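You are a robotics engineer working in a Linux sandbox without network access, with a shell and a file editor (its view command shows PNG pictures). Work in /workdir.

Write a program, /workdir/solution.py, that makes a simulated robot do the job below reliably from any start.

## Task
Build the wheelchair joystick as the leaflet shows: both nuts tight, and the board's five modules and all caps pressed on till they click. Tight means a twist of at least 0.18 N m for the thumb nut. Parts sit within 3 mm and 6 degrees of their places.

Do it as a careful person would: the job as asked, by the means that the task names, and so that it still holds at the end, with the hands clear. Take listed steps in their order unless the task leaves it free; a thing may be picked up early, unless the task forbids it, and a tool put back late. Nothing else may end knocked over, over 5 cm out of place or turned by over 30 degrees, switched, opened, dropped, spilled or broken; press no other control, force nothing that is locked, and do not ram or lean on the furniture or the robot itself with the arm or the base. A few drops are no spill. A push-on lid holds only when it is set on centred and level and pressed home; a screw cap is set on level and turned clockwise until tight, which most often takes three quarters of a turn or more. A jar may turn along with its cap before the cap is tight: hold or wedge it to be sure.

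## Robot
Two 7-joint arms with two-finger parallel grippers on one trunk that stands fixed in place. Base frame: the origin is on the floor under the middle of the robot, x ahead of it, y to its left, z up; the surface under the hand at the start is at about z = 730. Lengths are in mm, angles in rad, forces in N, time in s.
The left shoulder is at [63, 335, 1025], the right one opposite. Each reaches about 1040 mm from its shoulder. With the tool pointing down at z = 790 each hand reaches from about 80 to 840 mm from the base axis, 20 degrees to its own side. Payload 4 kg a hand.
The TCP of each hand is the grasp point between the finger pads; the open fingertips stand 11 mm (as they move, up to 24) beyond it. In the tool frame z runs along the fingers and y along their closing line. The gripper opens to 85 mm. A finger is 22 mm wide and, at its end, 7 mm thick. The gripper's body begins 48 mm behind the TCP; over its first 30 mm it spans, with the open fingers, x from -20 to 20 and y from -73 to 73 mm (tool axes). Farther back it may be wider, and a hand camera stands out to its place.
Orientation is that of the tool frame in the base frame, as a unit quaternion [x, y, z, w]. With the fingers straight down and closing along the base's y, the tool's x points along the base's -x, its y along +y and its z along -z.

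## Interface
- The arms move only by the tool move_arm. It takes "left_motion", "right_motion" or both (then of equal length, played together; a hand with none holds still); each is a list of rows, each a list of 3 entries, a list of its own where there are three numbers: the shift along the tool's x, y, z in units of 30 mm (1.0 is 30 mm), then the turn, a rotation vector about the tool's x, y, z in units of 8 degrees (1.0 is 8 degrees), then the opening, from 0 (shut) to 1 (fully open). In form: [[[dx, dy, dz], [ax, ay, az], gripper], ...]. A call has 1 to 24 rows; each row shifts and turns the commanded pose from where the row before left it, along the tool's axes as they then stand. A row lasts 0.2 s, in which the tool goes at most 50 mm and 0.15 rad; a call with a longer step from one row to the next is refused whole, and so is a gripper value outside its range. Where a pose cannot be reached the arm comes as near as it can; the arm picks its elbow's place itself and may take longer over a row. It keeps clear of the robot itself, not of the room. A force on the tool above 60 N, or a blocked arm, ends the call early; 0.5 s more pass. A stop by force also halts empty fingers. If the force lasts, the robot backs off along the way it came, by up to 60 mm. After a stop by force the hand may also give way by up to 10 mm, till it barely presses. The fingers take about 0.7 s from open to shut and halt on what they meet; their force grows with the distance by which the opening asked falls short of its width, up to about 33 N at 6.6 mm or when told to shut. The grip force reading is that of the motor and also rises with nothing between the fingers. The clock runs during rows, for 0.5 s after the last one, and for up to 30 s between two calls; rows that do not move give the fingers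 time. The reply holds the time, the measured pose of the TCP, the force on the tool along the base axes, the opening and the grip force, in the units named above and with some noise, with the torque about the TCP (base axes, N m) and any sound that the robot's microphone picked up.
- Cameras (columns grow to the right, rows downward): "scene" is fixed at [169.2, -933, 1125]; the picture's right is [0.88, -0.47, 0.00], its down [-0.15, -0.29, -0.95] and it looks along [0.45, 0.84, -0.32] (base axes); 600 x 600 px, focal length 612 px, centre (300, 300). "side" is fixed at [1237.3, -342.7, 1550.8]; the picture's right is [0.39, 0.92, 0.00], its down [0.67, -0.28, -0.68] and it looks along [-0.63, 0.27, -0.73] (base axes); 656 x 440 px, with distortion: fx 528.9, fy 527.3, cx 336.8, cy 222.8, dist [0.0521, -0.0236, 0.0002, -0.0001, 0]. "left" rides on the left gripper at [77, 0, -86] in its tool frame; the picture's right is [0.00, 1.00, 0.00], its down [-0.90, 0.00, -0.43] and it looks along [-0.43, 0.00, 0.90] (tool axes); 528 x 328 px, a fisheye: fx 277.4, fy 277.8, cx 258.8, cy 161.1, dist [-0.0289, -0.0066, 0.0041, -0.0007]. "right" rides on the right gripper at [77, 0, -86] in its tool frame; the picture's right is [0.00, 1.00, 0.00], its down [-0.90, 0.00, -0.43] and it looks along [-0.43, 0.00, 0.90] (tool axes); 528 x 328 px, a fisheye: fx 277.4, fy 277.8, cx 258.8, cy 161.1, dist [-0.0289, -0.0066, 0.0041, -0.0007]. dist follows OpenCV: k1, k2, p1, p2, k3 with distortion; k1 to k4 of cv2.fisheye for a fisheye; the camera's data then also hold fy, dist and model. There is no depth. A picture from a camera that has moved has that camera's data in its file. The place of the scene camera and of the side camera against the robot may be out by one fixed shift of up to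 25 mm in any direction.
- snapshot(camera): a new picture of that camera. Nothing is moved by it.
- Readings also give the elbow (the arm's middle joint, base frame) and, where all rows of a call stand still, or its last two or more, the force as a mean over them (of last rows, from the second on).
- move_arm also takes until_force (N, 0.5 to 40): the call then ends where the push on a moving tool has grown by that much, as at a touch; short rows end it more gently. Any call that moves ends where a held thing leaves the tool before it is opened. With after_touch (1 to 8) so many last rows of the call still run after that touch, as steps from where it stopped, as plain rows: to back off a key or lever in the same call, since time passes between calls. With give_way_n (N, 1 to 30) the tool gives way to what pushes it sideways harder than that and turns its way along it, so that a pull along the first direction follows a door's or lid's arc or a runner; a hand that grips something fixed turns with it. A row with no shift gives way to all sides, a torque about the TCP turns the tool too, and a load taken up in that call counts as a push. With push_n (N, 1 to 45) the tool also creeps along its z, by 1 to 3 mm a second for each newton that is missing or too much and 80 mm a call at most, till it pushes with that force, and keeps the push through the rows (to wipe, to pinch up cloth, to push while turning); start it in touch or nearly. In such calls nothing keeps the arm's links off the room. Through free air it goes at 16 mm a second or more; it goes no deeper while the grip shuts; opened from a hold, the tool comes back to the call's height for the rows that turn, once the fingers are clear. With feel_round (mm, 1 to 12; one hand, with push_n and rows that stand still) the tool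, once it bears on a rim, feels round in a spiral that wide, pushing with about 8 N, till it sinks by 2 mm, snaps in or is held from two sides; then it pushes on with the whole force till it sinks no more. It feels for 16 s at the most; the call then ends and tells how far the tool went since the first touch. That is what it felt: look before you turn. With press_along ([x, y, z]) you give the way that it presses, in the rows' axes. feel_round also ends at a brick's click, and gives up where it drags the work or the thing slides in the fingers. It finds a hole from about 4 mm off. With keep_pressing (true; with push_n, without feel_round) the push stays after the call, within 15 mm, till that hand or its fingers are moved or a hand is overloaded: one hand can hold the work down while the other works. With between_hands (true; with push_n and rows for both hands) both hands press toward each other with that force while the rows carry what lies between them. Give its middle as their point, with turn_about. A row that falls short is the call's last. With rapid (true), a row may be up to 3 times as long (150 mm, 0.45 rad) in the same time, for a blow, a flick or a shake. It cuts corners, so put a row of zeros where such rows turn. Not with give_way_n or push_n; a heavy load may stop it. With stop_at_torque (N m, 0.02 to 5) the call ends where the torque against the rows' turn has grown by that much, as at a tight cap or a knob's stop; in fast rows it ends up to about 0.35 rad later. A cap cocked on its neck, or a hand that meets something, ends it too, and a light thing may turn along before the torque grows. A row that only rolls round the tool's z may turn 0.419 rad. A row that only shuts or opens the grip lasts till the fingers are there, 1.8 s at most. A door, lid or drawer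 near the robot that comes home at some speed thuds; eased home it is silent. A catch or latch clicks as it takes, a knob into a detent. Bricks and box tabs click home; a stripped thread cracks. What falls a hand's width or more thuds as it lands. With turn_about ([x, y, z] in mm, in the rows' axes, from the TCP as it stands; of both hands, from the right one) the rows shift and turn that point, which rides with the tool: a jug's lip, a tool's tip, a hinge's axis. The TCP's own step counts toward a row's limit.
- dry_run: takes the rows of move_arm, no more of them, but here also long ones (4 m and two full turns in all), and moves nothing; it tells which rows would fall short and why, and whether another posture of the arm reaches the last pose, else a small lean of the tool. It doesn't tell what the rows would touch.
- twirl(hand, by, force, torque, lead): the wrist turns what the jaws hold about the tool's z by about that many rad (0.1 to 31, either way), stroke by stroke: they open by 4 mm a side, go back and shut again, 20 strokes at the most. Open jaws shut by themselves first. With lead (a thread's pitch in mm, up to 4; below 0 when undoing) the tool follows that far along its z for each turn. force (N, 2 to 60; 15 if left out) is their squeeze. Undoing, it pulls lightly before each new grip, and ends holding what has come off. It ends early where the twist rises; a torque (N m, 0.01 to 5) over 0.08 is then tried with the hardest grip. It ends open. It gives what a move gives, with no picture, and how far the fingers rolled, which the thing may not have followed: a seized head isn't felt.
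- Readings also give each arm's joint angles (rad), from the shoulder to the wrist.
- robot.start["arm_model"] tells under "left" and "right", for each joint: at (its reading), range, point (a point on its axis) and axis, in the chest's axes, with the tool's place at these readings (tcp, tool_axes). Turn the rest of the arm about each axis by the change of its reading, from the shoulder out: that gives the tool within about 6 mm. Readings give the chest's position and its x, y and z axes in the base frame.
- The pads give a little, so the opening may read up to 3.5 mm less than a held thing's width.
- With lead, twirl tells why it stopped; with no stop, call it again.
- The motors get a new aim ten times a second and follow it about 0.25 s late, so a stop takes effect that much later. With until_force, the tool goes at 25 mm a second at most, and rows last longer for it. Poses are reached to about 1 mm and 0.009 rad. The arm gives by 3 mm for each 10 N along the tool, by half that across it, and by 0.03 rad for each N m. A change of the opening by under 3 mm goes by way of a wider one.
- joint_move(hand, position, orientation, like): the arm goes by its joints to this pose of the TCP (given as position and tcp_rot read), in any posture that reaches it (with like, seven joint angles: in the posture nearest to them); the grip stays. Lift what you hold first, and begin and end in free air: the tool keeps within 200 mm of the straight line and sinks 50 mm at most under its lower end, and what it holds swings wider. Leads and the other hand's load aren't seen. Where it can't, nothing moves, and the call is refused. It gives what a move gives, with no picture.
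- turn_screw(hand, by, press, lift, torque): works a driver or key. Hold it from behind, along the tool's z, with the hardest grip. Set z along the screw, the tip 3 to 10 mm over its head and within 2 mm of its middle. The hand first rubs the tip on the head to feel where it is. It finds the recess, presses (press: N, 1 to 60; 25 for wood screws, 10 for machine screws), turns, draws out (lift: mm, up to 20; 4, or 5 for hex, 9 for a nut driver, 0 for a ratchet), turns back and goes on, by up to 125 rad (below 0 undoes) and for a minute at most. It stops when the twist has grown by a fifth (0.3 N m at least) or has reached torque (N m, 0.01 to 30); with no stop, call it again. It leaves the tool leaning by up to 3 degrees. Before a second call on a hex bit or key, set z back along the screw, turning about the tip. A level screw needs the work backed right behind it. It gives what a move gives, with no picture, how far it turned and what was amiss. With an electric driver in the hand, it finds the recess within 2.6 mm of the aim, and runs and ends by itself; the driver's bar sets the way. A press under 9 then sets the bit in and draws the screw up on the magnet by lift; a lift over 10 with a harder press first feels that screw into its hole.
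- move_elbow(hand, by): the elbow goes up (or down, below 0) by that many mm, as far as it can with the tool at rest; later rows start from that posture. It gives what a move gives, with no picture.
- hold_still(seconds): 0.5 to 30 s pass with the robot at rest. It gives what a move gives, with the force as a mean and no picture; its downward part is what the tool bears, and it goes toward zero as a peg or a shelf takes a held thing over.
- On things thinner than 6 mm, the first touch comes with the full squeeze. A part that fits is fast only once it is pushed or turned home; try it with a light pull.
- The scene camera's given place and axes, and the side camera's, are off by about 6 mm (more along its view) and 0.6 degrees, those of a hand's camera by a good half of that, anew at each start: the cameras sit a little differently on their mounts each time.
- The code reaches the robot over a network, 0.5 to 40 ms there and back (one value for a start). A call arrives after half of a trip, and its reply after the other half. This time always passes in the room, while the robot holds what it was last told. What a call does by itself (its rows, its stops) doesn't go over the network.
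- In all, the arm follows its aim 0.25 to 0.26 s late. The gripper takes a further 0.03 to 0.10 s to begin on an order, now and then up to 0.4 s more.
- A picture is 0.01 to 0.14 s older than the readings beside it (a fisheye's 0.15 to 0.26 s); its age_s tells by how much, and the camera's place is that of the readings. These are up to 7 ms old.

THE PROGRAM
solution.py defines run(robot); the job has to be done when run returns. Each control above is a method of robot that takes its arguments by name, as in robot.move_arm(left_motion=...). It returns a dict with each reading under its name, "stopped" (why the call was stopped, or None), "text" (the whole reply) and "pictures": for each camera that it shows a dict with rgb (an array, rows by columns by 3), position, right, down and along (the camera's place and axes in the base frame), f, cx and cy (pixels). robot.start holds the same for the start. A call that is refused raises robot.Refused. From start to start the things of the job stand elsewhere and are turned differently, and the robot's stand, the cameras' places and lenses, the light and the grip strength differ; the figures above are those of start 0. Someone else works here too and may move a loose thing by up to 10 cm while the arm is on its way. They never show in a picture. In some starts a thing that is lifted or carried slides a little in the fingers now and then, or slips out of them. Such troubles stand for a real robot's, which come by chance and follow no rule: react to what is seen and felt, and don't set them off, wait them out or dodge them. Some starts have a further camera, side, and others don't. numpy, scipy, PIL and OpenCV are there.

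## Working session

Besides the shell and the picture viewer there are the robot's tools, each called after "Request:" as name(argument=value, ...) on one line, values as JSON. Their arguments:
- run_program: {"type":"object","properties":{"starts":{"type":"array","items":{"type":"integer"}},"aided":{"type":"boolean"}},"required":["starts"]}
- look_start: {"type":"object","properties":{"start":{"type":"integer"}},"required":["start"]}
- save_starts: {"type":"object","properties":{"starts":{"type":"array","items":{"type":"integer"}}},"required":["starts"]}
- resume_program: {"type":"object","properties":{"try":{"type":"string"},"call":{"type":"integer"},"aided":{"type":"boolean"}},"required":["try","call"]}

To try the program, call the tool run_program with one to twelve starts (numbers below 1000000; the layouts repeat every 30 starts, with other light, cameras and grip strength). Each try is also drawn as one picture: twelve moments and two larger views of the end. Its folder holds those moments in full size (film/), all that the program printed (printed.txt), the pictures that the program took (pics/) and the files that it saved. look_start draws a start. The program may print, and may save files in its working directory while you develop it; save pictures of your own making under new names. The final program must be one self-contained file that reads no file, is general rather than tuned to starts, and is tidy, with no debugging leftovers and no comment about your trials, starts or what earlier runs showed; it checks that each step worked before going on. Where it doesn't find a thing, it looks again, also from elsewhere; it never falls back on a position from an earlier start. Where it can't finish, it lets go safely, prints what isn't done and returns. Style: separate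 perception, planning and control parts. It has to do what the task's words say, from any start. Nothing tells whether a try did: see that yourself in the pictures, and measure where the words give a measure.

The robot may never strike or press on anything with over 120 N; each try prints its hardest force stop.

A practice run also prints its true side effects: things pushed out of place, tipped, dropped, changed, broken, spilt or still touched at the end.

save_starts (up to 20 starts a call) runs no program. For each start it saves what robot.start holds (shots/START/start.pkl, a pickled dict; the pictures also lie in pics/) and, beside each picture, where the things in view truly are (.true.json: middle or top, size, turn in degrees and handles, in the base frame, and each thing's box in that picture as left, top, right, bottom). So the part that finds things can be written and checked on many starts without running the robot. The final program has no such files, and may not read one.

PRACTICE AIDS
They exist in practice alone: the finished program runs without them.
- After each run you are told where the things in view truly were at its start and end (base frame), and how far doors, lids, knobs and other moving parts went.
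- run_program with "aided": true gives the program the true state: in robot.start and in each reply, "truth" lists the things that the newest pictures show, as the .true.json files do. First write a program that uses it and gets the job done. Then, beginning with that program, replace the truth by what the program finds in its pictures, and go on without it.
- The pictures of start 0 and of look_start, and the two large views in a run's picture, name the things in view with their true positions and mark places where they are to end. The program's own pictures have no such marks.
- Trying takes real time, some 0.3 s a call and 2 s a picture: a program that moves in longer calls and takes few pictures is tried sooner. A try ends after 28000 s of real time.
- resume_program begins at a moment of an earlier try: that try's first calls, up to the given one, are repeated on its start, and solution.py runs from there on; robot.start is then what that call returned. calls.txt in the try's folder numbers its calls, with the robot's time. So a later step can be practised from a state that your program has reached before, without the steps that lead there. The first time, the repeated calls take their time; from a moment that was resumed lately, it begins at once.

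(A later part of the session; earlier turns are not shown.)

```bash
cd /workdir; cat runs/023_start118/log.txt | cut -c1-220 | head -120
```

```text
#1 t6 r survey.overview.travel.move r24  p[525.7 -408.9 1055.8] y-3.10 w85.2 F[0.1 0.0 -0.8] Tz0.01  
#2 t9 r survey.overview.travel.move r15  p[539.9 -420.6 1060.5] e[-0.1 -0.6 0.5] y-1.57 w85.2 F[-0.2 0.0 -0.1] Tz-0.02  
#3 t9 PIC 0 right survey.overview.look
#4 t13 l survey.overview.travel.move r17  p[519.2 -40.1 1059.8] e[-0.8 -0.1 -0.2] y1.57 w85.4 F[0.0 -0.1 0.2] Tz0.01  
#5 t13 PIC 1 left survey.overview.look
#6 t16 l survey.overview.travel.move r11  p[581.4 190.3 1059.3] e[1.4 0.3 -0.7] y1.58 w85.4 F[-0.0 0.4 -0.4] Tz0.01  
#7 t16 PIC 2 left survey.overview.look
#8 t19 l survey.overview.travel.move r11  p[538.8 420.9 1060.1] e[-1.2 0.9 0.1] y1.57 w85.4 F[-0.1 0.3 0.2] Tz-0.01  
#9 t19 PIC 3 left survey.overview.look
#10 t22 r survey.overview.travel.move r11  p[580.6 -188.6 1059.1] e[0.6 1.4 -0.9] y-1.57 w85.2 F[0.0 0.1 0.1] Tz-0.02  
#11 t22 PIC 4 right survey.overview.look
#12 t24 r survey.overview.travel.move r11  p[521.4 39.6 1062.5] e[1.4 -0.4 2.5] y-1.57 w85.2 F[-0.2 0.3 0.2] Tz-0.03  
#13 t24 PIC 5 right survey.overview.look
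   > search missing ['base', 'stick unit', 'centring cone', 'fuse', 'radio module', 'second thumb nut', 'green cap', 'gaiter ring'] cpu 50.8
#14 t58 r survey.travel.move r16  p[493.7 -360.3 876.6] e[-1.3 -0.3 -3.4] y-1.57 w85.2 F[0.0 -0.1 -0.4] Tz0.00  
#15 t58 PIC 6 right survey.look
#16 t63 r survey.travel.move r20  p[478.7 -381.1 881.7] e[-0.3 1.4 1.7] y2.62 w85.2 F[0.1 0.1 0.1] Tz0.00  
#17 t63 PIC 7 right survey.look
#18 t67 r survey.travel.move r17  p[488.3 -388.0 880.5] e[0.7 -0.5 0.5] y1.05 w85.2 F[0.0 -0.1 0.1] Tz0.02  
#19 t67 PIC 8 right survey.look
   > calibrate residual 0.31 mount [2.8 0.5 -7.4] [-0.05 0.20 0.36] cpu 1.9
#20 t74 r survey.use.park.travel.move r24  p[399.5 -520.5 980.4] e[-0.5 -0.5 0.4] y-2.20 w85.2 F[0.3 -0.4 0.0] Tz0.02  
#21 t78 l survey.travel.move r13  p[536.8 216.3 845.5] e[1.8 -0.3 0.8] y1.57 w85.4 F[0.1 0.2 -0.5] Tz-0.02  
#22 t78 PIC 9 left survey.look
#23 t81 l survey.travel.move r12  p[559.9 174.1 873.7] e[1.0 0.2 -0.0] y2.10 w85.4 F[-0.1 -0.3 -0.0] Tz-0.01  
#24 t81 PIC 10 left survey.look
#25 t84 l survey.travel.move r12  p[532.5 216.6 844.5] e[-1.3 0.7 -0.2] y2.62 w85.4 F[0.1 -0.3 -0.3] Tz-0.01  
#26 t84 PIC 11 left survey.look
   > calibrate residual 0.32 mount [-0.3 4.0 9.9] [-0.08 -0.08 0.12] cpu 2.7
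   > search missing ['base', 'stick unit', 'centring cone', 'fuse', 'radio module', 'second thumb nut', 'green cap', 'gaiter ring'] cpu 17.8
#27 t109 l seek.park.travel.unwind r13  p[400.4 518.1 982.0] e[0.4 -1.9 2.0] y2.62 w85.4 F[0.3 -0.5 -0.9] Tz-0.01  
#28 t118 l seek.park.travel.unwind r0 hand=left position=[400.0, 520.0, 980.0] like=[-0.3, 0.25, 0.25, 1.8, -0.1, 1.1, 1.55] orientation=[0.8912073600614353, -0.4535961214255773, 0.0, 0.0] p[399.9 520.1 980.3] e[-0.1 0.1
#29 t120 l seek.park.travel.move r3  p[399.4 520.8 979.8] e[-0.6 0.8 -0.2] y2.20 w85.4 F[-0.2 -1.0 -0.3] Tz0.02  
#30 t122 l seek.overview.travel.move r10  p[539.9 417.5 1058.8] e[-0.1 -2.5 -1.2] y1.57 w85.4 F[0.4 -0.2 0.1] Tz-0.02  
#31 t122 PIC 12 left seek.overview.look
#32 t126 r seek.overview.travel.move r19  p[519.4 40.0 1057.4] e[-0.6 0.0 -2.6] y-1.57 w85.2 F[0.2 0.6 0.1] Tz-0.07  
#33 t126 PIC 13 right seek.overview.look
#34 t129 r seek.overview.travel.move r11  p[579.8 -189.1 1060.6] e[-0.2 0.9 0.6] y-1.57 w85.2 F[0.1 -0.4 -0.0] Tz0.01  
#35 t129 PIC 14 right seek.overview.look
#36 t132 r seek.overview.travel.move r11  p[539.9 -420.5 1058.8] e[-0.1 -0.5 -1.2] y-1.57 w85.2 F[0.2 0.0 -0.4] Tz0.03  
#37 t132 PIC 15 right seek.overview.look
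#38 t135 l seek.overview.travel.move r11  p[580.9 190.4 1061.5] e[0.9 0.4 1.5] y1.57 w85.4 F[0.1 -0.5 0.2] Tz-0.01  
#39 t135 PIC 16 left seek.overview.look
#40 t138 l seek.overview.travel.move r11  p[520.3 -41.0 1060.0] e[0.3 -1.0 0.0] y1.57 w85.4 F[-0.1 -0.1 0.1] Tz0.01  
#41 t138 PIC 17 left seek.overview.look
   > search missing ['base', 'centring cone', 'radio module', 'second thumb nut', 'green cap', 'gaiter ring'] cpu 17.1
#42 t172 l seek.look_round.looks.travel.move r18  p[607.1 300.5 842.0] e[-0.4 3.0 2.0] y2.09 w85.4 F[0.1 0.1 -0.4] Tz0.01  
#43 t172 PIC 18 left seek.look_round.looks.look
   > search 
        base None  cpu 3.4
#44 t181 l seek.look_round.looks.travel.move r24  p[607.6 297.1 839.1] e[0.1 -0.4 -0.9] y-1.57 w85.4 F[0.1 0.2 0.0] Tz-0.02  
#45 t181 PIC 19 left seek.look_round.looks.look
   > search 
        base None  cpu 3.5
#46 t188 l seek.look_round.looks.travel.move r10  p[401.6 285.4 840.6] e[-0.9 0.4 0.6] y-2.09 w85.4 F[-0.2 0.1 0.4] Tz0.01  
#47 t188 PIC 20 left seek.look_round.looks.look
   > search 
        base None  cpu 4.2
#48 t197 l seek.look_round.looks.travel.move r24  p[403.2 283.8 841.6] e[0.7 -1.2 1.6] y1.57 w85.4 F[0.1 -0.0 -0.0] Tz-0.03  
#49 t197 PIC 21 left seek.look_round.looks.look
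   > search 
        base None  cpu 4.1
#50 t205 l seek.look_round.looks.travel.move r12  p[361.0 -1.6 839.6] e[-1.5 0.9 -0.4] y1.05 w85.4 F[0.1 0.3 -0.1] Tz0.01  
#51 t205 PIC 22 left seek.look_round.looks.look
   > search 
        base None  cpu 3.5
#52 t214 l seek.look_round.looks.travel.move r24  p[363.4 -3.4 840.5] e[0.9 -0.9 0.5] y-2.62 w85.4 F[0.0 -0.4 -0.1] Tz0.00  
#53 t214 PIC 23 left seek.look_round.looks.look
   > search 
        base None  cpu 3.5
#54 t222 l seek.look_round.looks.travel.move r18  p[607.9 299.0 839.6] e[0.4 1.5 -0.4] y-2.10 w85.4 F[0.1 -0.1 -0.1] Tz0.02  
#55 t222 PIC 24 left seek.look_round.looks.look
   > search 
        base None  cpu 3.3
#56 t231 l seek.look_round.looks.travel.move r24  p[607.8 296.5 839.8] e[0.3 -1.0 -0.2] y1.57 w85.4 F[-0.1 -0.0 0.4] Tz0.01  
#57 t231 PIC 25 left seek.look_round.looks.look
   > search 
        base None  cpu 3.5
#58 t238 l seek.look_round.looks.travel.move r10  p[403.5 283.6 841.9] e[1.0 -1.4 1.9] y1.57 w85.4 F[0.0 -0.0 -0.1] Tz0.01  
#59 t238 PIC 26 left seek.look_round.looks.look
   > search 
        base None  cpu 3.5
#60 t247 l seek.look_round.looks.travel.move r24  p[401.6 285.4 838.1] e[-0.9 0.4 -1.9] y-2.09 w85.4 F[0.3 -0.1 0.1] Tz0.02  
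#61 t247 PIC 27 left seek.look_round.looks.look
   > search 
        base None  cpu 4.1
#62 t255 l seek.look_round.looks.travel.move r14  p[361.2 -3.0 839.3] e[-1.3 -0.5 -0.7] y-3.14 w85.4 F[0.4 -0.2 -0.7] Tz0.00  
#63 t255 PIC 28 left seek.look_round.looks.look
   > search 
        base None  cpu 3.3
#64 t264 l seek.look_round.looks.travel.move r24  p[363.3 -2.0 839.3] e[0.8 0.5 -0.7] y0.52 w85.4 F[-0.3 0.1 0.0] Tz-0.02  
#65 t264 PIC 29 left seek.look_round.looks.look
   > search 
        base None  cpu 3.3
*** Stopped: the base was not found. Not fitted: stick unit, centring cone, circuit board, buzzer, fuse, radio module, display, relay, cover, first thumb nut, second thumb nut, blue cap, red cap, green cap, yellow cap, g
#66 t271 l leave.park.travel.move r15  p[401.9 520.1 980.3] e[1.9 0.1 0.3] y2.20 w85.4 F[-0.9 -0.6 0.4] Tz0.00  
*** time 271 calls 66 pics 30 cpu 159
```

```bash
cd /workdir; cat src/70_job.py
```

```text
# ======================================================================================
# The job
# ======================================================================================

OVERVIEWS = ((520, -40), (580, 190), (540, 420))    # x, and y towards the hand's own side
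OVERVIEW_HEIGHT = 1060.0
NUDGES = [(0, 0, 0), (0.8, 0, 0), (-0.4, 0.7, 0), (-0.4, -0.7, 0), (0, 0, 0)]    # for a part that catches on the stick
ATTEMPTS = 20                                       # grips for one part
TIGHT = 0.2                                         # the twist, in N m, that a nut is tested with


class Failure(Exception):
    """The job cannot be finished."""


class Job:
    def __init__(self, robot):
        readings = dict(robot.start)
        self.arms = {hand: Arm(robot, hand, readings) for hand in HANDS}
        self.arm, self.scene, self.refusal = self.arms["right"], Scene(), robot.Refused
        self.shaken = False                         # something may have knocked the assembly

    # ---- getting about

    def travel(self, goal, opening=None, rest=0, margin=None):
        arm = self.arm
        if arm.cramped:
            arm.unwind(parking(arm.hand))
        bodies = hand_bodies(max(arm.width, opening)) if opening else arm.bodies
        route = plan_route(self.scene, arm.hand, arm.pose, arm.roll, goal, bodies, margin or (23 if arm.load else 18))
        if opening and opening != arm.opening:
            arm.move(route[:1], 25)
            arm.opening, route = opening, route[1:]
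        arm.move(route, 30 if arm.load else 48, rest)

    def park(self):
        self.travel(parking(self.arm.hand))

    def use(self, hand):
        if hand != self.arm.hand:
            self.park()
            self.arm = self.arms[hand]

    def withdraw(self, distance=LOOK_BACK):
        """Draws the hand straight back till it is clear of everything, and comes to rest."""
        arm = self.arm
        T = arm.pose
        arm.move([cleared(arm.bodies, backed(T, distance), self.scene.shapes(), 8, -T[:3, 2])], 20, rest=3)

    # ---- finding things

    def overview(self):
        """Pictures of the whole table: each hand takes those of its own side, then makes room."""
        views = {}
        other = next(hand for hand in HANDS if hand != self.arm.hand)
        for hand, places in ((self.arm.hand, OVERVIEWS[2:]), (other, OVERVIEWS), (self.arm.hand, OVERVIEWS[1::-1])):
            self.arm = self.arms[hand]
            for x, y in places:
                self.travel(tool_pose((x, y * SIDES[hand], OVERVIEW_HEIGHT), math.pi / 2 * SIDES[hand]), 85, rest=3)
                views.setdefault(hand, []).append(self.arm.look())
        return views

    def search_table(self, views):
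        scene, table = self.scene, Map(sum(views.values(), []), (620, -30), (400, 700))
        if scene.leaflet.pose is None:
            scene.leaflet.pose = table.leaflet()
        search(table, scene, [part for part in scene.loose() if part.pose is None])
        return table

    def survey(self):
        """Finds everything, and calibrates each camera on a group of parts that it sees from three sides."""
        scene, views = self.scene, self.overview()
        self.search_table(views)
        for hand in sorted(HANDS, key=lambda hand: hand != self.arm.hand):
            self.use(hand)
            things = [part for part in scene.parts if part.pose is not None]
            for T in plan_calibration(scene, hand, things, self.arm.bodies):
                self.travel(T, rest=3)
                views[hand].append(self.arm.look())
            if calibrate(views[hand], things) > 0.6:
                raise Failure(f"the {hand} camera could not be calibrated")
        if any(part.pose is None for part in scene.parts):
            self.search_table(views)
        places = [part.pose[:2, 3] for part in scene.parts if part.pose is not None]
        scene.area = cv2.convexHull(np.float32(places))
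        scene.note_rest()

    def looks(self, place, distance, count):
        """Yields pictures of a place from so many sides."""
        hands = [self.arm.hand] if self.arm.load else HANDS
        options = {hand: plan_vantages(self.scene, hand, place, distance, self.arm.bodies) for hand in hands}
        self.use(min(hands, key=lambda h: options[h][0][0] + (h != self.arm.hand) if options[h] else NO_WAY))
        for T in spread_out(self.arm.hand, options[self.arm.hand], count, self.arm.roll):
            self.travel(T, None if self.arm.load else 85, rest=3)
            yield self.arm.look()

    def look_round(self, part, place, radius, distance, bar=SEEN):
        """Looks for a part on the table within radius of a place; tells whether it was found."""
        views = []
        for view in self.looks(place, distance, 2):
            views.append(view)
            search(Map(views, place, (radius + part.shape.radius,) * 2), self.scene, [part], bar)
            if part.pose is not None:
                return True
        return False

    def assembly_views(self, place):
        """Three pictures of the assembly near a place; the pose of the base is refined by them."""
        base = self.scene.base
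        along = np.clip(apply(inverse(base.pose), place)[0], -60, 60)
        views = list(self.looks(apply(base.pose, (along, 0, 0)), 170, 3))
        base.pose = fit(views, base.shape, base.pose, self.scene.shapes(base), (2, 2, 0, 0, 0, 0.02))[0]
        return views

    def look_on_assembly(self, part, bar):
        """Looks whether a part that was dropped lies on the assembly or leans against it; tells whether it does."""
        scene = self.scene
        if part is scene.base or not part.lifted or scene.base.pose is None:
            return False
        if (np.abs(apply(inverse(scene.base.pose), part.last_place)[:2]) - (160, 70) > part.shape.radius).any():
            return False
        on_table, part.pose = part.pose, None
        views = self.assembly_views(part.last_place)
        if not part.clicks and on_its_seat(views, scene, part):
            part.on_stud = bool(part.thread)
            if part.lies_loose:
                scene.attach(part)
            return True
        score, T = find_perched(views, scene, part)
        part.perched = score - 0.06 * part.doubts(T) > bar
        part.pose = T if part.perched else on_table
        return part.perched

    def seek(self, part):
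        """Looks for a part round its last place, on the assembly, all over the table, and at whatever might be it."""
        scene, base = self.scene, self.scene.base
        if part.last_place is not None and self.look_round(part, part.last_place, 150, 190):
            if part.lifted and part is not base and gap(part.shape, part.pose, base.shape, base.pose, 3) < 1:
                self.look_on_assembly(part, PERCHED)
            return
        if self.arm.load:
            raise Setback(f"the {part.name} is not where it was")
        if self.look_on_assembly(part, PERCHED):
            return
        self.park()
        table = self.search_table(self.overview())
        if part.pose is None:
            places = hints(table, scene, part)
            if not (any(self.look_round(part, at, 60, 110) for at in places)
                    or self.look_on_assembly(part, FAINTLY_PERCHED)
                    or any(self.look_round(part, at, 60, 110, FAINT) for at in places)):
                raise Failure(f"the {part.name} was not found")

    def inspect(self):
        """Looks whether what lies loose on the assembly is still in place; tells whether it is."""
        scene, self.shaken = self.scene, False
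        views = self.assembly_views(apply(scene.base.pose, (STICK_X, 0, 0))) if scene.exposed() else []
        thrown = [part for part in scene.exposed() if not on_its_seat(views, scene, part)]
        for part in thrown:
            print(f"The {part.name} is off its seat.")
            scene.detach(part)
        return not thrown

    def measure(self, view, part):
        """Measures a part in a view; tells whether it was there."""
        T = locate(view, self.scene, part)
        if T is None:
            part.lose(refuted=True)
        else:
            part.pose, part.last_place = T, None if part.last_place is None else T[:3, 3]
            self.scene.note_rest()
        return T is not None

    # ---- handling parts

    def plan(self, part, change_cost):
        transfer = plan_transfer(self.scene, part, {hand: change_cost * (hand != self.arm.hand) for hand in HANDS})
        if transfer is None:
            part.lose(refuted=True)
            raise Setback(f"no way was found to reach the {part.name}")
        return transfer

    def size_up(self, wanted):
        """Looks closely at the wanted part, or at what has to be moved first; returns the transfer for that."""
        transfer = self.plan(wanted, 0.5)
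        scene, part = self.scene, transfer.part
        self.use(transfer.hand)
        arm, tool, opening = self.arm, transfer.pick.tool, transfer.pick.opening
        self.travel(cleared(hand_bodies(opening), backed(tool, LOOK_BACK), scene.shapes(), 18, -tool[:3, 2]), opening, 3)
        if part.perched:
            return transfer
        view = arm.look()
        self.measure(view, part)
        review(view, scene)
        for needed in (part, wanted, scene.base):
            if needed.pose is None:
                raise Setback(f"the {needed.name} has been moved")
        transfer = self.plan(wanted, 3)
        if transfer.hand != arm.hand or transfer.part is not part:
            raise Setback(f"the {part.name} has to be reached in another way")
        return transfer

    def pick(self, transfer):
        """Grips the part of a transfer and lifts it."""
        arm, scene, part, tool, opening = self.arm, self.scene, transfer.part, transfer.pick.tool, transfer.pick.opening
        above = cleared(hand_bodies(opening), backed(tool, 12), scene.shapes(), 8, -tool[:3, 2])
        self.travel(above, opening, 2, margin=7)
        if arm.advance(backed(tool, 3), 5, 4):
            raise Setback(f"the fingers met something beside the {part.name}")
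        if part.perched:
            arm.advance(tool, 1.5, 4)
            least, most = max(4, 0.6 * transfer.width), transfer.width + 4
        else:
            arm.move([tool], 5, rest=3)
            view = arm.look()
            if not still_there(view, scene, part):
                raise Setback(f"the {part.name} is not between the fingers")
            least, most = transfer.width - 1.8, transfer.width + 1.8 + 18 * abs(tool[2, 1])
        error = (inverse(arm.pose) @ part.pose - inverse(tool) @ part.pose)[:3, 3]
        arm.set_opening(0, 2)
        if not least < arm.width < most:
            if not part.perched:
                self.tell_apart(view, part)
            raise Setback(f"the fingers did not shut on the {part.name}")
        place = transfer.spot.place if transfer.spot else pose(*part.pose[:2, 3], TABLE, yaw_of(part.pose))
        hold, width = shifted(transfer.hold, error * (1, 0, 1)), min(arm.width, transfer.width + 1.3)
        arm.load = Load(part, hold, width, place, askew=part.perched)
        self.shaken |= part.perched
        part.take_up()
        arm.move([shifted(arm.pose, 22 * UP)], 11)

    def tell_apart(self, view, part):
        """Swaps a part for one that looks like it and has the width that the fingers have found."""
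        for other in self.scene.loose():
            if other is not part and not other.period and abs(other.grips[0].width - self.arm.width) < 0.8:
                if match(view, other.shape, [part.pose], 3, light=0.8)[0] > 0.85:
                    part.pose, other.pose = other.pose, part.pose
                    return

    def set_down(self, spot):
        """Sets the held part down on the table at that stop."""
        arm, scene, load = self.arm, self.scene, self.arm.load
        self.travel(cleared(arm.bodies, shifted(spot.tool, 30 * UP), scene.shapes(), 8), rest=2)
        arm.advance(shifted(spot.tool, -8 * UP), 3, 3)
        arm.let_go(spot.opening)
        load.part.pose, load.part.last_place = spot.place, spot.place[:3, 3]
        self.withdraw()
        if load.askew or all(abs(T[2, 2] - spot.place[2, 2]) > 0.05 for T in load.part.stances()):
            load.part.lose()

    def aim(self, part):
        """Measures the held part and its seat; returns the stop there and the way off the seat."""
        arm, scene, load = self.arm, self.scene, self.arm.load
        for _ in range(3):
            if scene.base.pose is None:
                self.seek(scene.base)
            stops = seat_stops(scene, arm.hand, part, load.hold, load.width)
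            if not stops:
                raise Setback(f"the seat of the {part.name} cannot be reached")
            stop = min(stops, key=lambda stop: stop.cost + 0.15 * abs(roll_of(arm.hand, stop.tool) - arm.roll))
            in_base = inverse(scene.base.pose @ part.seat) @ stop.tool @ load.hold
            self.travel(plan_seat_view(scene, arm.hand, part, stop.tool, arm.bodies), rest=3)
            view = arm.look()
            if self.measure(view, scene.base):
                seat, way_off = measure_seat(view, scene, part)
                stop.tool = pose(*seat[:3, 3], yaw_of(seat)) @ in_base @ inverse(load.hold)
                return replace(stop, tool=shifted(stop.tool, UP * part.thread)), way_off
        raise Setback("the base is not where it was")

    def seat(self, part):
        """Lowers the held part onto its seat; returns the stop there."""
        arm = self.arm
        for _ in range(2):
            stop, way_off = self.aim(part)
            high, above = (cleared(arm.bodies, shifted(stop.tool, margin * way_off), self.scene.shapes(), margin, way_off)
                           for margin in (21, 7))
            self.travel(high, rest=2, margin=19)
            if not arm.advance(above, 5, 4):
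                arm.settle(above)
            for count, nudge in enumerate(NUDGES if part.on_stick else NUDGES[:1]):
                tool = shifted(stop.tool, nudge)
                if count:
                    arm.move([shifted(tool, (arm.pose[2, 3] - tool[2, 3] + 4) * way_off)], 2, rest=2)
                if self.start_nut(stop) if part.thread else self.lower(part, tool, way_off):
                    return stop
            self.withdraw(10)
        if part.dropped:
            part.uprightness = -4.0
        raise Setback(f"the {part.name} did not go onto its seat")

    def touch_down(self, tool, way_off=UP):
        """Goes down to a little beyond tool, ever more gently; tells whether something was touched."""
        arm = self.arm
        return arm.advance(shifted(tool, 4 * way_off), 2.5, 2.5) or arm.advance(shifted(tool, -5 * UP), 1.2, 2)

    def lower(self, part, tool, way_off):
        """Goes down to tool, and works the part in where it catches; tells whether it is home."""
        arm = self.arm

        def height():
            return arm.pose[2, 3] - tool[2, 3]

        def home():
            return arm.sounds[-1:] == ["snap"] if part.clicks else -4 < height() < 2.2

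        def push(force):
            arm.advance(shifted(arm.pose, -UP * (max(height(), 0) + 3 + 0.6 * force)), 1.2, force)

        arm.sounds.clear()
        if not self.touch_down(tool, way_off) or height() > part.rim[1]:
            return home() and part.clicks
        if not home():
            push(12 if part.clicks else 5)
        if part.on_stick and height() > part.rim[0] + 2:
            return False
        if not home() and part.period and height() > 2:
            arm.wiggle_in()
        if not home() and height() > part.rim[0] and not part.on_stick:
            arm.feel_in()
        for force in (16, 22) * part.clicks:
            if not home():
                push(force)
        return home()

    def start_nut(self, stop):
        """Sets the held nut on its stud and gives it a first turn; tells whether it is down, or holds a light pull."""
        arm, angle = self.arm, min(stop.stroke, 1.1)
        if not self.touch_down(stop.tool) or arm.pose[2, 3] > stop.tool[2, 3] + 14:
            return False
        for angles, force in (([angle], 4), ([-angle, angle], 7)):
            arm.twist_in(angles, force)
            if arm.pose[2, 3] < stop.tool[2, 3] + 2.2:
                return True
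        return arm.advance(shifted(arm.pose, 6 * UP), 1, 2.5)

    def reach_nut(self, part):
        """Takes an open hand down round a nut that is on its stud; returns the stop there."""
        hold, width, _ = next(holds_of(part, TABLE))
        options = [(stop, hand) for hand in HANDS for stop in seat_stops(self.scene, hand, part, hold, width)]
        if not options:
            raise Failure(f"the {part.name} cannot be reached")
        stop, hand = min(options, key=lambda option: option[0].cost)
        stop.tool, part.on_stud = shifted(stop.tool, UP * part.thread), False
        self.use(hand)
        self.travel(backed(stop.tool, LOOK_BACK), stop.opening, rest=2)
        if self.arm.advance(stop.tool, 5, 4):
            raise Setback(f"the fingers met something beside the {part.name}")
        return stop

    def screw_down(self, part, stop):
        """Turns a nut that stands between the open fingers down its thread, stroke by stroke, till it is tight."""
        arm, stroke, wide = self.arm, stop.stroke, stop.opening
        first = shifted(stop.tool, UP * (NUT_RISE - part.thread))
        arm.move([first], 5, rest=2)
        arm.settle(first, 0.7)
        turned = 0.0
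        while turned < 2 * math.pi * part.thread / THREAD_PITCH + 25:
            stopped, angle = self.stroke(first, stroke, wide, stop_at_torque=0.1)
            turned += max(2 * stopped, angle)
            if stopped and self.tighten(first, stroke, wide):
                return
        raise Failure(f"the {part.name} did not get tight")

    def stroke(self, first, angle, wide, **options):
        """Grips, turns clockwise, opens and turns back to first; tells whether and after how far it was stopped."""
        arm = self.arm
        stopped = arm.turn(angle, 0, **options)
        if arm.width < wide - 14:
            raise Setback("the nut is no longer between the fingers")
        turned = roll_of(arm.hand, first) - roll_of(arm.hand, arm.pose)
        arm.turn(-turned or 0.01, wide)
        return stopped, turned

    def tighten(self, first, stroke, wide):
        """Turns a seated nut till the fingers slip on it, more often with a weak grip; tells whether it is tight."""
        for _ in range(round(np.interp(self.arm.strength, (24, 34), (12, 3)))):
            self.stroke(first, min(stroke, 2.4), wide)
        tight = self.arm.meets_twist(TIGHT, min(stroke, 1.2))
        self.arm.move([first], 5, rest=1)
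        return tight

    def fit(self, part, stop):
        """Lets go of a part on its seat, screws it down if it is a nut, and looks at the result."""
        self.arm.let_go(stop.opening)
        if part.thread:
            self.screw_down(part, stop)
        self.scene.attach(part)
        self.withdraw()
        view = self.arm.look()
        if self.measure(view, self.scene.base) and part.lies_loose and not on_its_seat([view], self.scene, part):
            self.scene.detach(part)
            raise Setback(f"the {part.name} is not on its seat")

    def recover(self):
        """Draws back after a setback and sets down what the hand still holds."""
        arm = self.arm
        if arm.load:
            self.withdraw(15)
            load, here = arm.load, arm.pose[:2, 3]
            part, start = load.part, shifted(load.place, [*here - load.place[:2, 3], 0])
            spot = plan_spot(self.scene, part, arm.hand, load.hold, load.width, start, here)
            if spot is None:
                raise Failure(f"there is no room to set the {part.name} down")
            self.set_down(spot)
        else:
            arm.set_opening(max(arm.opening, arm.width + 8) if arm.opening < arm.width else arm.opening)
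            if not arm.fell_short:
                self.withdraw(30)

    def advance_part(self, part):
        """Takes the next step with a part: finds it, moves it or what is in its way, or fits it."""
        for needed in (self.scene.base, part):
            if needed.pose is None:
                self.seek(needed)
        if part.fitted or self.shaken and not part.perched and not self.inspect():
            return
        if part.on_stud:
            self.fit(part, self.reach_nut(part))
            return
        transfer = self.size_up(part)
        self.pick(transfer)
        if transfer.spot is None:
            self.fit(part, self.seat(part))
        else:
            self.set_down(transfer.spot)
            if part.perched:
                part.lose()

    def assemble(self):
        """Fits the parts in their order, and goes on after setbacks."""
        troubled = False
        while waiting := self.scene.loose()[1:]:
            part = waiting[0]
            part.attempts += 1
            if part.attempts > ATTEMPTS:
                raise Failure(f"the {part.name} could not be fitted")
            try:
                if troubled:
                    self.recover()
                troubled = False
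                self.advance_part(part)
                if part.fitted:
                    print(f"Fitted the {part.name}.")
            except Setback as setback:
                print(f"Setback: {setback}.")
                self.shaken |= part.pose is None and part.lifted
                if part.perched:
                    part.lose(refuted=True)
                troubled = True

    def straighten_handle(self):
        """Looks at the handle, which turns freely on the stick, and sets it across the base again if need be."""
        scene, handle = self.scene, self.scene.part("handle")
        hold, width, _ = next(holds_of(handle, TABLE))
        for _ in range(3):
            arm, seat = self.arm, scene.base.pose @ handle.seat
            vantages = plan_vantages(scene, arm.hand, seat[:3, 3], 190, arm.bodies)
            self.travel(min(vantages, key=lambda v: v[0] + 0.3 * abs(roll_of(arm.hand, v[1]) - arm.roll))[1], 60, rest=3)
            view = arm.look()
            if not self.measure(view, scene.base):
                self.seek(scene.base)
                continue
            T = measure_turned(view, scene, handle)
            turn = wrap(yaw_of(T) - yaw_of(scene.base.pose), math.pi)
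            if abs(turn) < 0.05:
                return
            stops = stops_at(arm.hand, handle.equivalents(T), hold, width, scene.shapes(scene.base), LOOK_BACK)
            if stops:
                self.travel(backed(stops[0].tool, LOOK_BACK), width + 14)
                arm.advance(stops[0].tool, 5, 4)
                arm.turn(turn, width - 2, rest=1)
                arm.let_go(width + 14)
                self.withdraw()
        raise Failure("the handle does not stand across the base")

    def build(self):
        self.survey()
        self.assemble()
        self.straighten_handle()

    def leave(self):
        """Sets down what the hand still holds, and takes it out of the way."""
        for step in (self.recover, self.recover, self.park):
            if self.arm.load or step == self.park:
                try:
                    step()
                except (Failure, Setback, self.refusal) as failure:
                    print(f"While leaving: {failure}.")


def run(robot):
    job = Job(robot)
    try:
        job.build()
        print("The joystick is built.")
    except (Failure, Setback, robot.Refused) as failure:
        missing = [part.name for part in job.scene.loose()[1:]]
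        print(f"Stopped: {failure}. Not fitted: {', '.join(missing) or 'nothing'}.")
    job.leave()
```

```bash
cd /workdir; cat src/32_find.py
```

```text
# ======================================================================================
# Perception: finding things on the table
# ======================================================================================

SEEN = 0.78     # the likeness from which a thing counts as seen
FAINT = 0.6     # the likeness that will do for a try, once nothing better has turned up


def correlate(image, template):
    return cv2.matchTemplate(np.ascontiguousarray(image, np.float32), np.ascontiguousarray(template, np.float32),
                             cv2.TM_CCORR)


def likeness(picture, valid, template, support, least=0.7):
    """For every shift of template over picture, how alike the two are on support: 1 is the same."""
    picture, energy = picture * valid[..., None], (template ** 2).sum(-1)
    expected = np.maximum(correlate(valid, energy), least * energy.sum())
    return 2 * correlate(picture, template) / (correlate((picture ** 2).sum(-1), support) + expected + 1e-6)


def likeness_before(behind, picture, valid, template, support, cover):
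    """The same before a background that is not table; cover is the share of each cell that the template fills."""
    change, behind, template = (picture - behind) * valid[..., None], behind * valid[..., None], template * cover[..., None]
    common = correlate(change, template) - correlate((change * behind).sum(-1), cover ** 2)
    expected = (correlate(0.3 + 0.7 * valid, (template ** 2).sum(-1)) + correlate((behind ** 2).sum(-1), cover ** 4)
                - 2 * correlate(behind, template * cover[..., None] ** 2))
    return 2 * common / (correlate((change ** 2).sum(-1), support) + expected + 0.004 * cover.sum() + 1e-6)


def as_seen(shares, softness, table):
    """The features of colours, given as shares of the table's, once they have been blurred and clipped."""
    return features(np.minimum(blur(shares, softness) * table, BRIGHTEST) / np.minimum(table, BRIGHTEST))


def template_of(shape, T, eye, points, cell, softness, light=1.0, table=TABLE_TOP):
    """The features of shape at T on a grid of points, the cells on it or close to it, and those on it.

    light is the share of the light that falls on the shape, table the colour that the table has in the picture.
    """
    _, colour, owner = render([(shape, T)], eye, unit(points - eye).reshape(-1, 3))
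    colour, covered = (colour / TABLE_TOP).reshape(points.shape), (owner == 0).reshape(points.shape[:2])
    shadow = np.where(covered[..., None], light, 1 - 0.3 * blur(covered, 3 / cell)[..., None])
    near = ndimage.distance_transform_edt(~covered) < 1.5 + 3.5 / cell
    return as_seen(colour * shadow, softness, table), near, covered


def background(view, ground, points, softness, table):
    """The features that the ground should have on a grid of points, and the light on it in the picture."""
    _, colour, owner = render(ground, view.eye, unit(points - view.eye).reshape(-1, 3))
    colour, pixels = (colour / TABLE_TOP).reshape(points.shape), view.project(points)
    on = (owner >= 0).reshape(points.shape[:2]) & view.shows(pixels)
    light = np.median(view.sample(view.rgb, pixels)[on] / table / colour[on], 0) if on.any() else np.ones(3)
    light = np.clip(light.mean(), 0.6, 1.1) * np.clip(light / (light.mean() + 1e-6), 0.9, 1.1)
    return as_seen(colour * np.where(on[..., None], light, 1), softness, table), light


def grid(middle, cell, half_x, half_y):
    x, y = np.meshgrid(np.arange(-half_x, half_x + 1), np.arange(-half_y, half_y + 1), indexing="ij")
    return middle + cell * np.stack([x, y, 0 * x], -1)


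def summit(scores):
    """The index of the highest score, to a fraction of a cell."""
    i, j = np.unravel_index(scores.argmax(), scores.shape)
    padded = np.pad(scores, 1, mode="reflect")
    lines = padded[i:i + 3, j + 1], padded[i + 1, j:j + 3]
    return np.array([i, j]) + [0.5 * (a - c) / min(a - 2 * b + c, -1e-6) for a, b, c in lines]


def match(view, shape, poses, reach, others=(), light=1.0, ground=()):
    """The likeness and the pose, of the poses shifted by up to reach, at which view shows shape best.

    others are shapes that may hide it, ground those that it may lie on.
    """
    middle, eye = np.mean([apply(T, shape.middle) for T in poses], 0), view.eye
    pixel = np.linalg.norm(middle - eye) / view.focal[0]
    cell = max(pixel, shape.radius / 55)
    outline = np.vstack([apply(T, shape.points[::5]) for T in poses]) - eye
    extent = np.abs(eye + outline * (middle[2] - eye[2]) / np.minimum(outline[:, 2:], -20) - middle).max(0)
    slack = math.ceil(reach / cell)
    points = grid(middle, cell, *(np.minimum((extent[:2] + 4) / cell, 110).astype(int) + 3 + slack))
    pixels = view.project(points)
    valid = view.shows(pixels)
    if not valid.any():
        return 0.0, poses[0]
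    hidden = render([*others, *view.carried], eye, unit(points - eye).reshape(-1, 3))[2].reshape(valid.shape) >= 0
    valid &= ~ndimage.binary_dilation(hidden, iterations=2)
    picture, inner, best = view.sample(view.features, pixels), points[slack:-slack, slack:-slack], (0.0, poses[0])
    softness, table = 0.9 * pixel / cell, view.table_at(middle)
    if ground:
        behind, light = background(view, ground, points, softness, table)
    for T in poses:
        template, support, covered = template_of(shape, T, eye, inner, cell, softness, light, table)
        if ground:
            scores = likeness_before(behind, picture, valid, template, support, np.sqrt(blur(covered, softness)))
        else:
            scores = likeness(picture, valid, template, support, 0.3 if shape.radius > 100 else 0.6)
        if scores.max() > best[0]:
            best = float(scores.max()), shifted(T, [*(summit(scores) - slack) * cell, 0])
    return best


def turned_about_middle(shape, T, angles):
    pivot = pose(*apply(T, shape.middle))
    return [pivot @ pose(yaw=angle) @ inverse(pivot) @ T for angle in angles]


def yaw_step(shape):
    return float(np.clip(4.5 / shape.radius, 0.05, 0.4))


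class Map:
    """The table from above, put together from the steepest of several views of each place."""

    CELL = 2.5

    def __init__(self, views, middle, half_size):
        self.points = grid(np.array([*middle[:2], TABLE + 10]), self.CELL, *(int(h / self.CELL) for h in half_size))
        self.views, self.picture = views, np.zeros(self.points.shape, np.float32)
        self.source, steepest = np.full(self.points.shape[:2], -1), np.full(self.points.shape[:2], 0.4)
        self.white = np.zeros(self.source.shape, bool)
        for index, view in enumerate(views):
            pixels, steepness = view.project(self.points), unit(view.eye - self.points)[..., 2]
            better = view.shows(pixels) & (steepness > steepest)
            self.picture[better] = view.sample(view.features, pixels)[better]
            self.white[better] = view.sample(view.rgb, pixels)[better].min(-1) > BRIGHTEST - 6
            self.source[better], steepest[better] = index, steepness[better]
        self.valid = self.source >= 0

    def blank(self, shapes):
        """Takes things that are known out of the map."""
        for index, view in enumerate(self.views):
            own = np.nonzero(self.source == index)
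            covered = render([*shapes, *view.carried], view.eye, unit(self.points[own] - view.eye))[2] >= 0
            self.valid[own[0][covered], own[1][covered]] = False

    def clutter(self, radius):
        """For each cell, how much of the ring just beyond that radius round it is not bare table."""
        half = int((radius + 32) / self.CELL)
        away = np.linalg.norm(grid(np.zeros(3), self.CELL, half, half), axis=-1)
        ring = (away > radius + 8) & (away < radius + 32)
        marked = np.clip(np.linalg.norm(self.picture, axis=-1) / 0.2 - 0.4, 0, 1) * self.valid
        return correlate(np.pad(marked, half), ring) / (correlate(np.pad(self.valid, half), ring) + 1)

    def candidates(self, thing, stance, count):
        """The poses at which the map looks most like the thing, lying in that stance, with the clutter there."""
        shape, half = thing.shape, int(thing.shape.radius / self.CELL) + 4
        stance = shifted(stance, [*-apply(stance, shape.middle)[:2], 0])
        poses = [pose(yaw=yaw) @ stance for yaw in np.arange(0, thing.repeat(stance) or 1e-3, 1.5 * yaw_step(shape))]
        points, eye = grid(np.array([0, 0, TABLE]), self.CELL, half, half), np.array([0, 0, 5000.0])
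        picture, valid = np.pad(self.picture, ((half, half), (half, half), (0, 0))), np.pad(self.valid, half)
        scores = np.array([likeness(picture, valid, *template_of(shape, T, eye, points, self.CELL, 0.7)[:2]) for T in poses])
        clutter = self.clutter(shape.radius)
        best = scores.max(0) - 0.45 * clutter
        peaks = np.argwhere((best == ndimage.maximum_filter(best, 9)) & (best > 0.2))
        return [(shifted(poses[scores[:, i, j].argmax()], [*self.points[i, j, :2], 0]), clutter[i, j])
                for i, j in sorted(peaks, key=lambda peak: -best[tuple(peak)])[:count]]

    def blobs(self):
        """The places of small marks on otherwise bare table, the plainest first."""
        marks = np.minimum(np.linalg.norm(self.picture, axis=-1), 0.25)
        valid = ndimage.binary_erosion(self.valid, iterations=4)
        middle, round_about = (blur(marks * valid, sigma) / (blur(valid, sigma) + 0.1) for sigma in (2, 12))
        plain = middle - 2 * round_about
        peaks = np.argwhere((plain == ndimage.maximum_filter(plain, 21)) & (plain > 0.015))
        return [self.points[i, j] for i, j in sorted(peaks, key=lambda peak: -plain[tuple(peak)])]

    def leaflet(self):
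        """The pose of the leaflet: a printed band of its width, with bare table before and beside its foot."""
        printed = np.where(self.valid, np.minimum(np.linalg.norm(self.picture, axis=-1) / 0.16 + self.white, 1), 0.5)
        printed = blur(printed, 1)[::2, ::2]
        points, best = grid(np.zeros(3), 2 * self.CELL, 56, 56), (-1, None)
        for yaw in np.arange(-0.9, 0.9, 0.02):
            behind, beside, _ = np.moveaxis(apply(pose(yaw=-yaw), points), -1, 0)
            within, strip = np.abs(beside) < LEAFLET_WIDTH / 2, np.abs(beside) < LEAFLET_WIDTH / 2 + 35
            regions = ((1, within & (behind > 0) & (behind < 110)), (-0.7, within & (behind < 0) & (behind > -25)),
                       (-0.3, strip & ~within & (behind > 0) & (behind < 60)))
            scores = correlate(np.pad(printed, 56, constant_values=0.5), sum(w * r / r.sum() for w, r in regions))
            if scores.max() > best[0]:
                x, y = self.points[0, 0, :2] + 2 * self.CELL * summit(scores)
                best = scores.max(), pose(x, y, TABLE, yaw) @ tilted(LEAFLET_LEAN)
        return best[1]


def steepest_views(views, point, count):
    seen = [view for view in views if view.shows(view.project(point[None]))[0]]
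    return sorted(seen, key=lambda view: unit(point - view.eye)[2])[:count]


def examine(views, thing, T, others):
    """The likeness and the pose of a thing near the rough pose T, from the two best of the views.

    Missing edges take from the likeness; in a view from near by, edges in the right places add to it.
    """
    shape, repeat, step = thing.shape, thing.repeat(T), yaw_step(thing.shape)
    angles = [flip + turn for flip in ((0, math.pi) if repeat > 4 else (0,))
              for turn in ((-step, 0, step) if repeat else (0,))]
    poses, best = turned_about_middle(shape, T, angles), (0.0, T)
    for view in steepest_views(views, apply(T, shape.middle), 2):
        score, found = match(view, shape, poses, 8 + 0.25 * shape.radius, others)
        if score > FAINT:
            surplus, near = fit([view], shape, found, others)[1] - 0.55, np.linalg.norm(found[:3, 3] - view.eye) < 320
            score += surplus * (0.8 if surplus < 0 else 0.3 * near)
        best = max(best, (score, found), key=lambda guess: guess[0])
    return best


def guesses_for(table, thing, known):
    """The likeness and the pose of the thing at each place where the map suggests it."""
    guesses = []
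    for rank, stance in enumerate(thing.stances()):
        for T, clutter in table.candidates(thing, stance, 3 if rank else 5):
            score, T = examine(table.views, thing, T, known)
            guesses.append((score - 0.2 * max(0, clutter - 0.15) - 0.05 * bool(rank) - 0.06 * thing.doubts(T), T))
    return guesses


def search(table, scene, wanted, bar=SEEN):
    """Gives poses to those of the wanted things that the map shows: the large ones first, then the rest."""
    wanted = sorted(wanted, key=lambda thing: -thing.shape.radius)
    small = [thing for thing in wanted if thing.shape.radius < 40]
    for group in [[thing] for thing in wanted if thing not in small] + [small] * bool(small):
        known = scene.shapes()
        table.blank(known)
        places, best = [], {}
        for row, thing in enumerate(group):
            for score, T in guesses_for(table, thing, known):
                middle = apply(T, thing.shape.middle)[:2]
                column = next((i for i, place in enumerate(places) if math.dist(place, middle) < 15), len(places))
                places += [middle] * (column == len(places))
                if score > best.get((row, column), (bar,))[0]:
                    best[row, column] = score, T
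        scores = np.zeros((len(group), len(places)))
        for key, (score, _) in best.items():
            scores[key] = score - bar + 0.05
        for row, column in zip(*linear_sum_assignment(scores, maximize=True)):
            if (row, column) in best:
                group[row].pose = best[row, column][1]
        scene.note_rest()


def hints(table, scene, part):
    """Up to five places on the table that are worth a closer look for a part that was not found."""
    table.blank(scene.shapes())
    guesses = sorted(guesses_for(table, part, scene.shapes()), key=lambda guess: -guess[0])
    likely, marked = ([at for at in places if cv2.pointPolygonTest(scene.area, at[:2], True) > -250]
                      for places in ([T[:3, 3] for _, T in guesses], table.blobs()))
    places = []
    for at in marked[:1] + likely[:1] + marked[1:3] + likely[1:]:
        if all(math.dist(at, place) > 60 for place in places):
            places.append(at)
    return places[:5]
```

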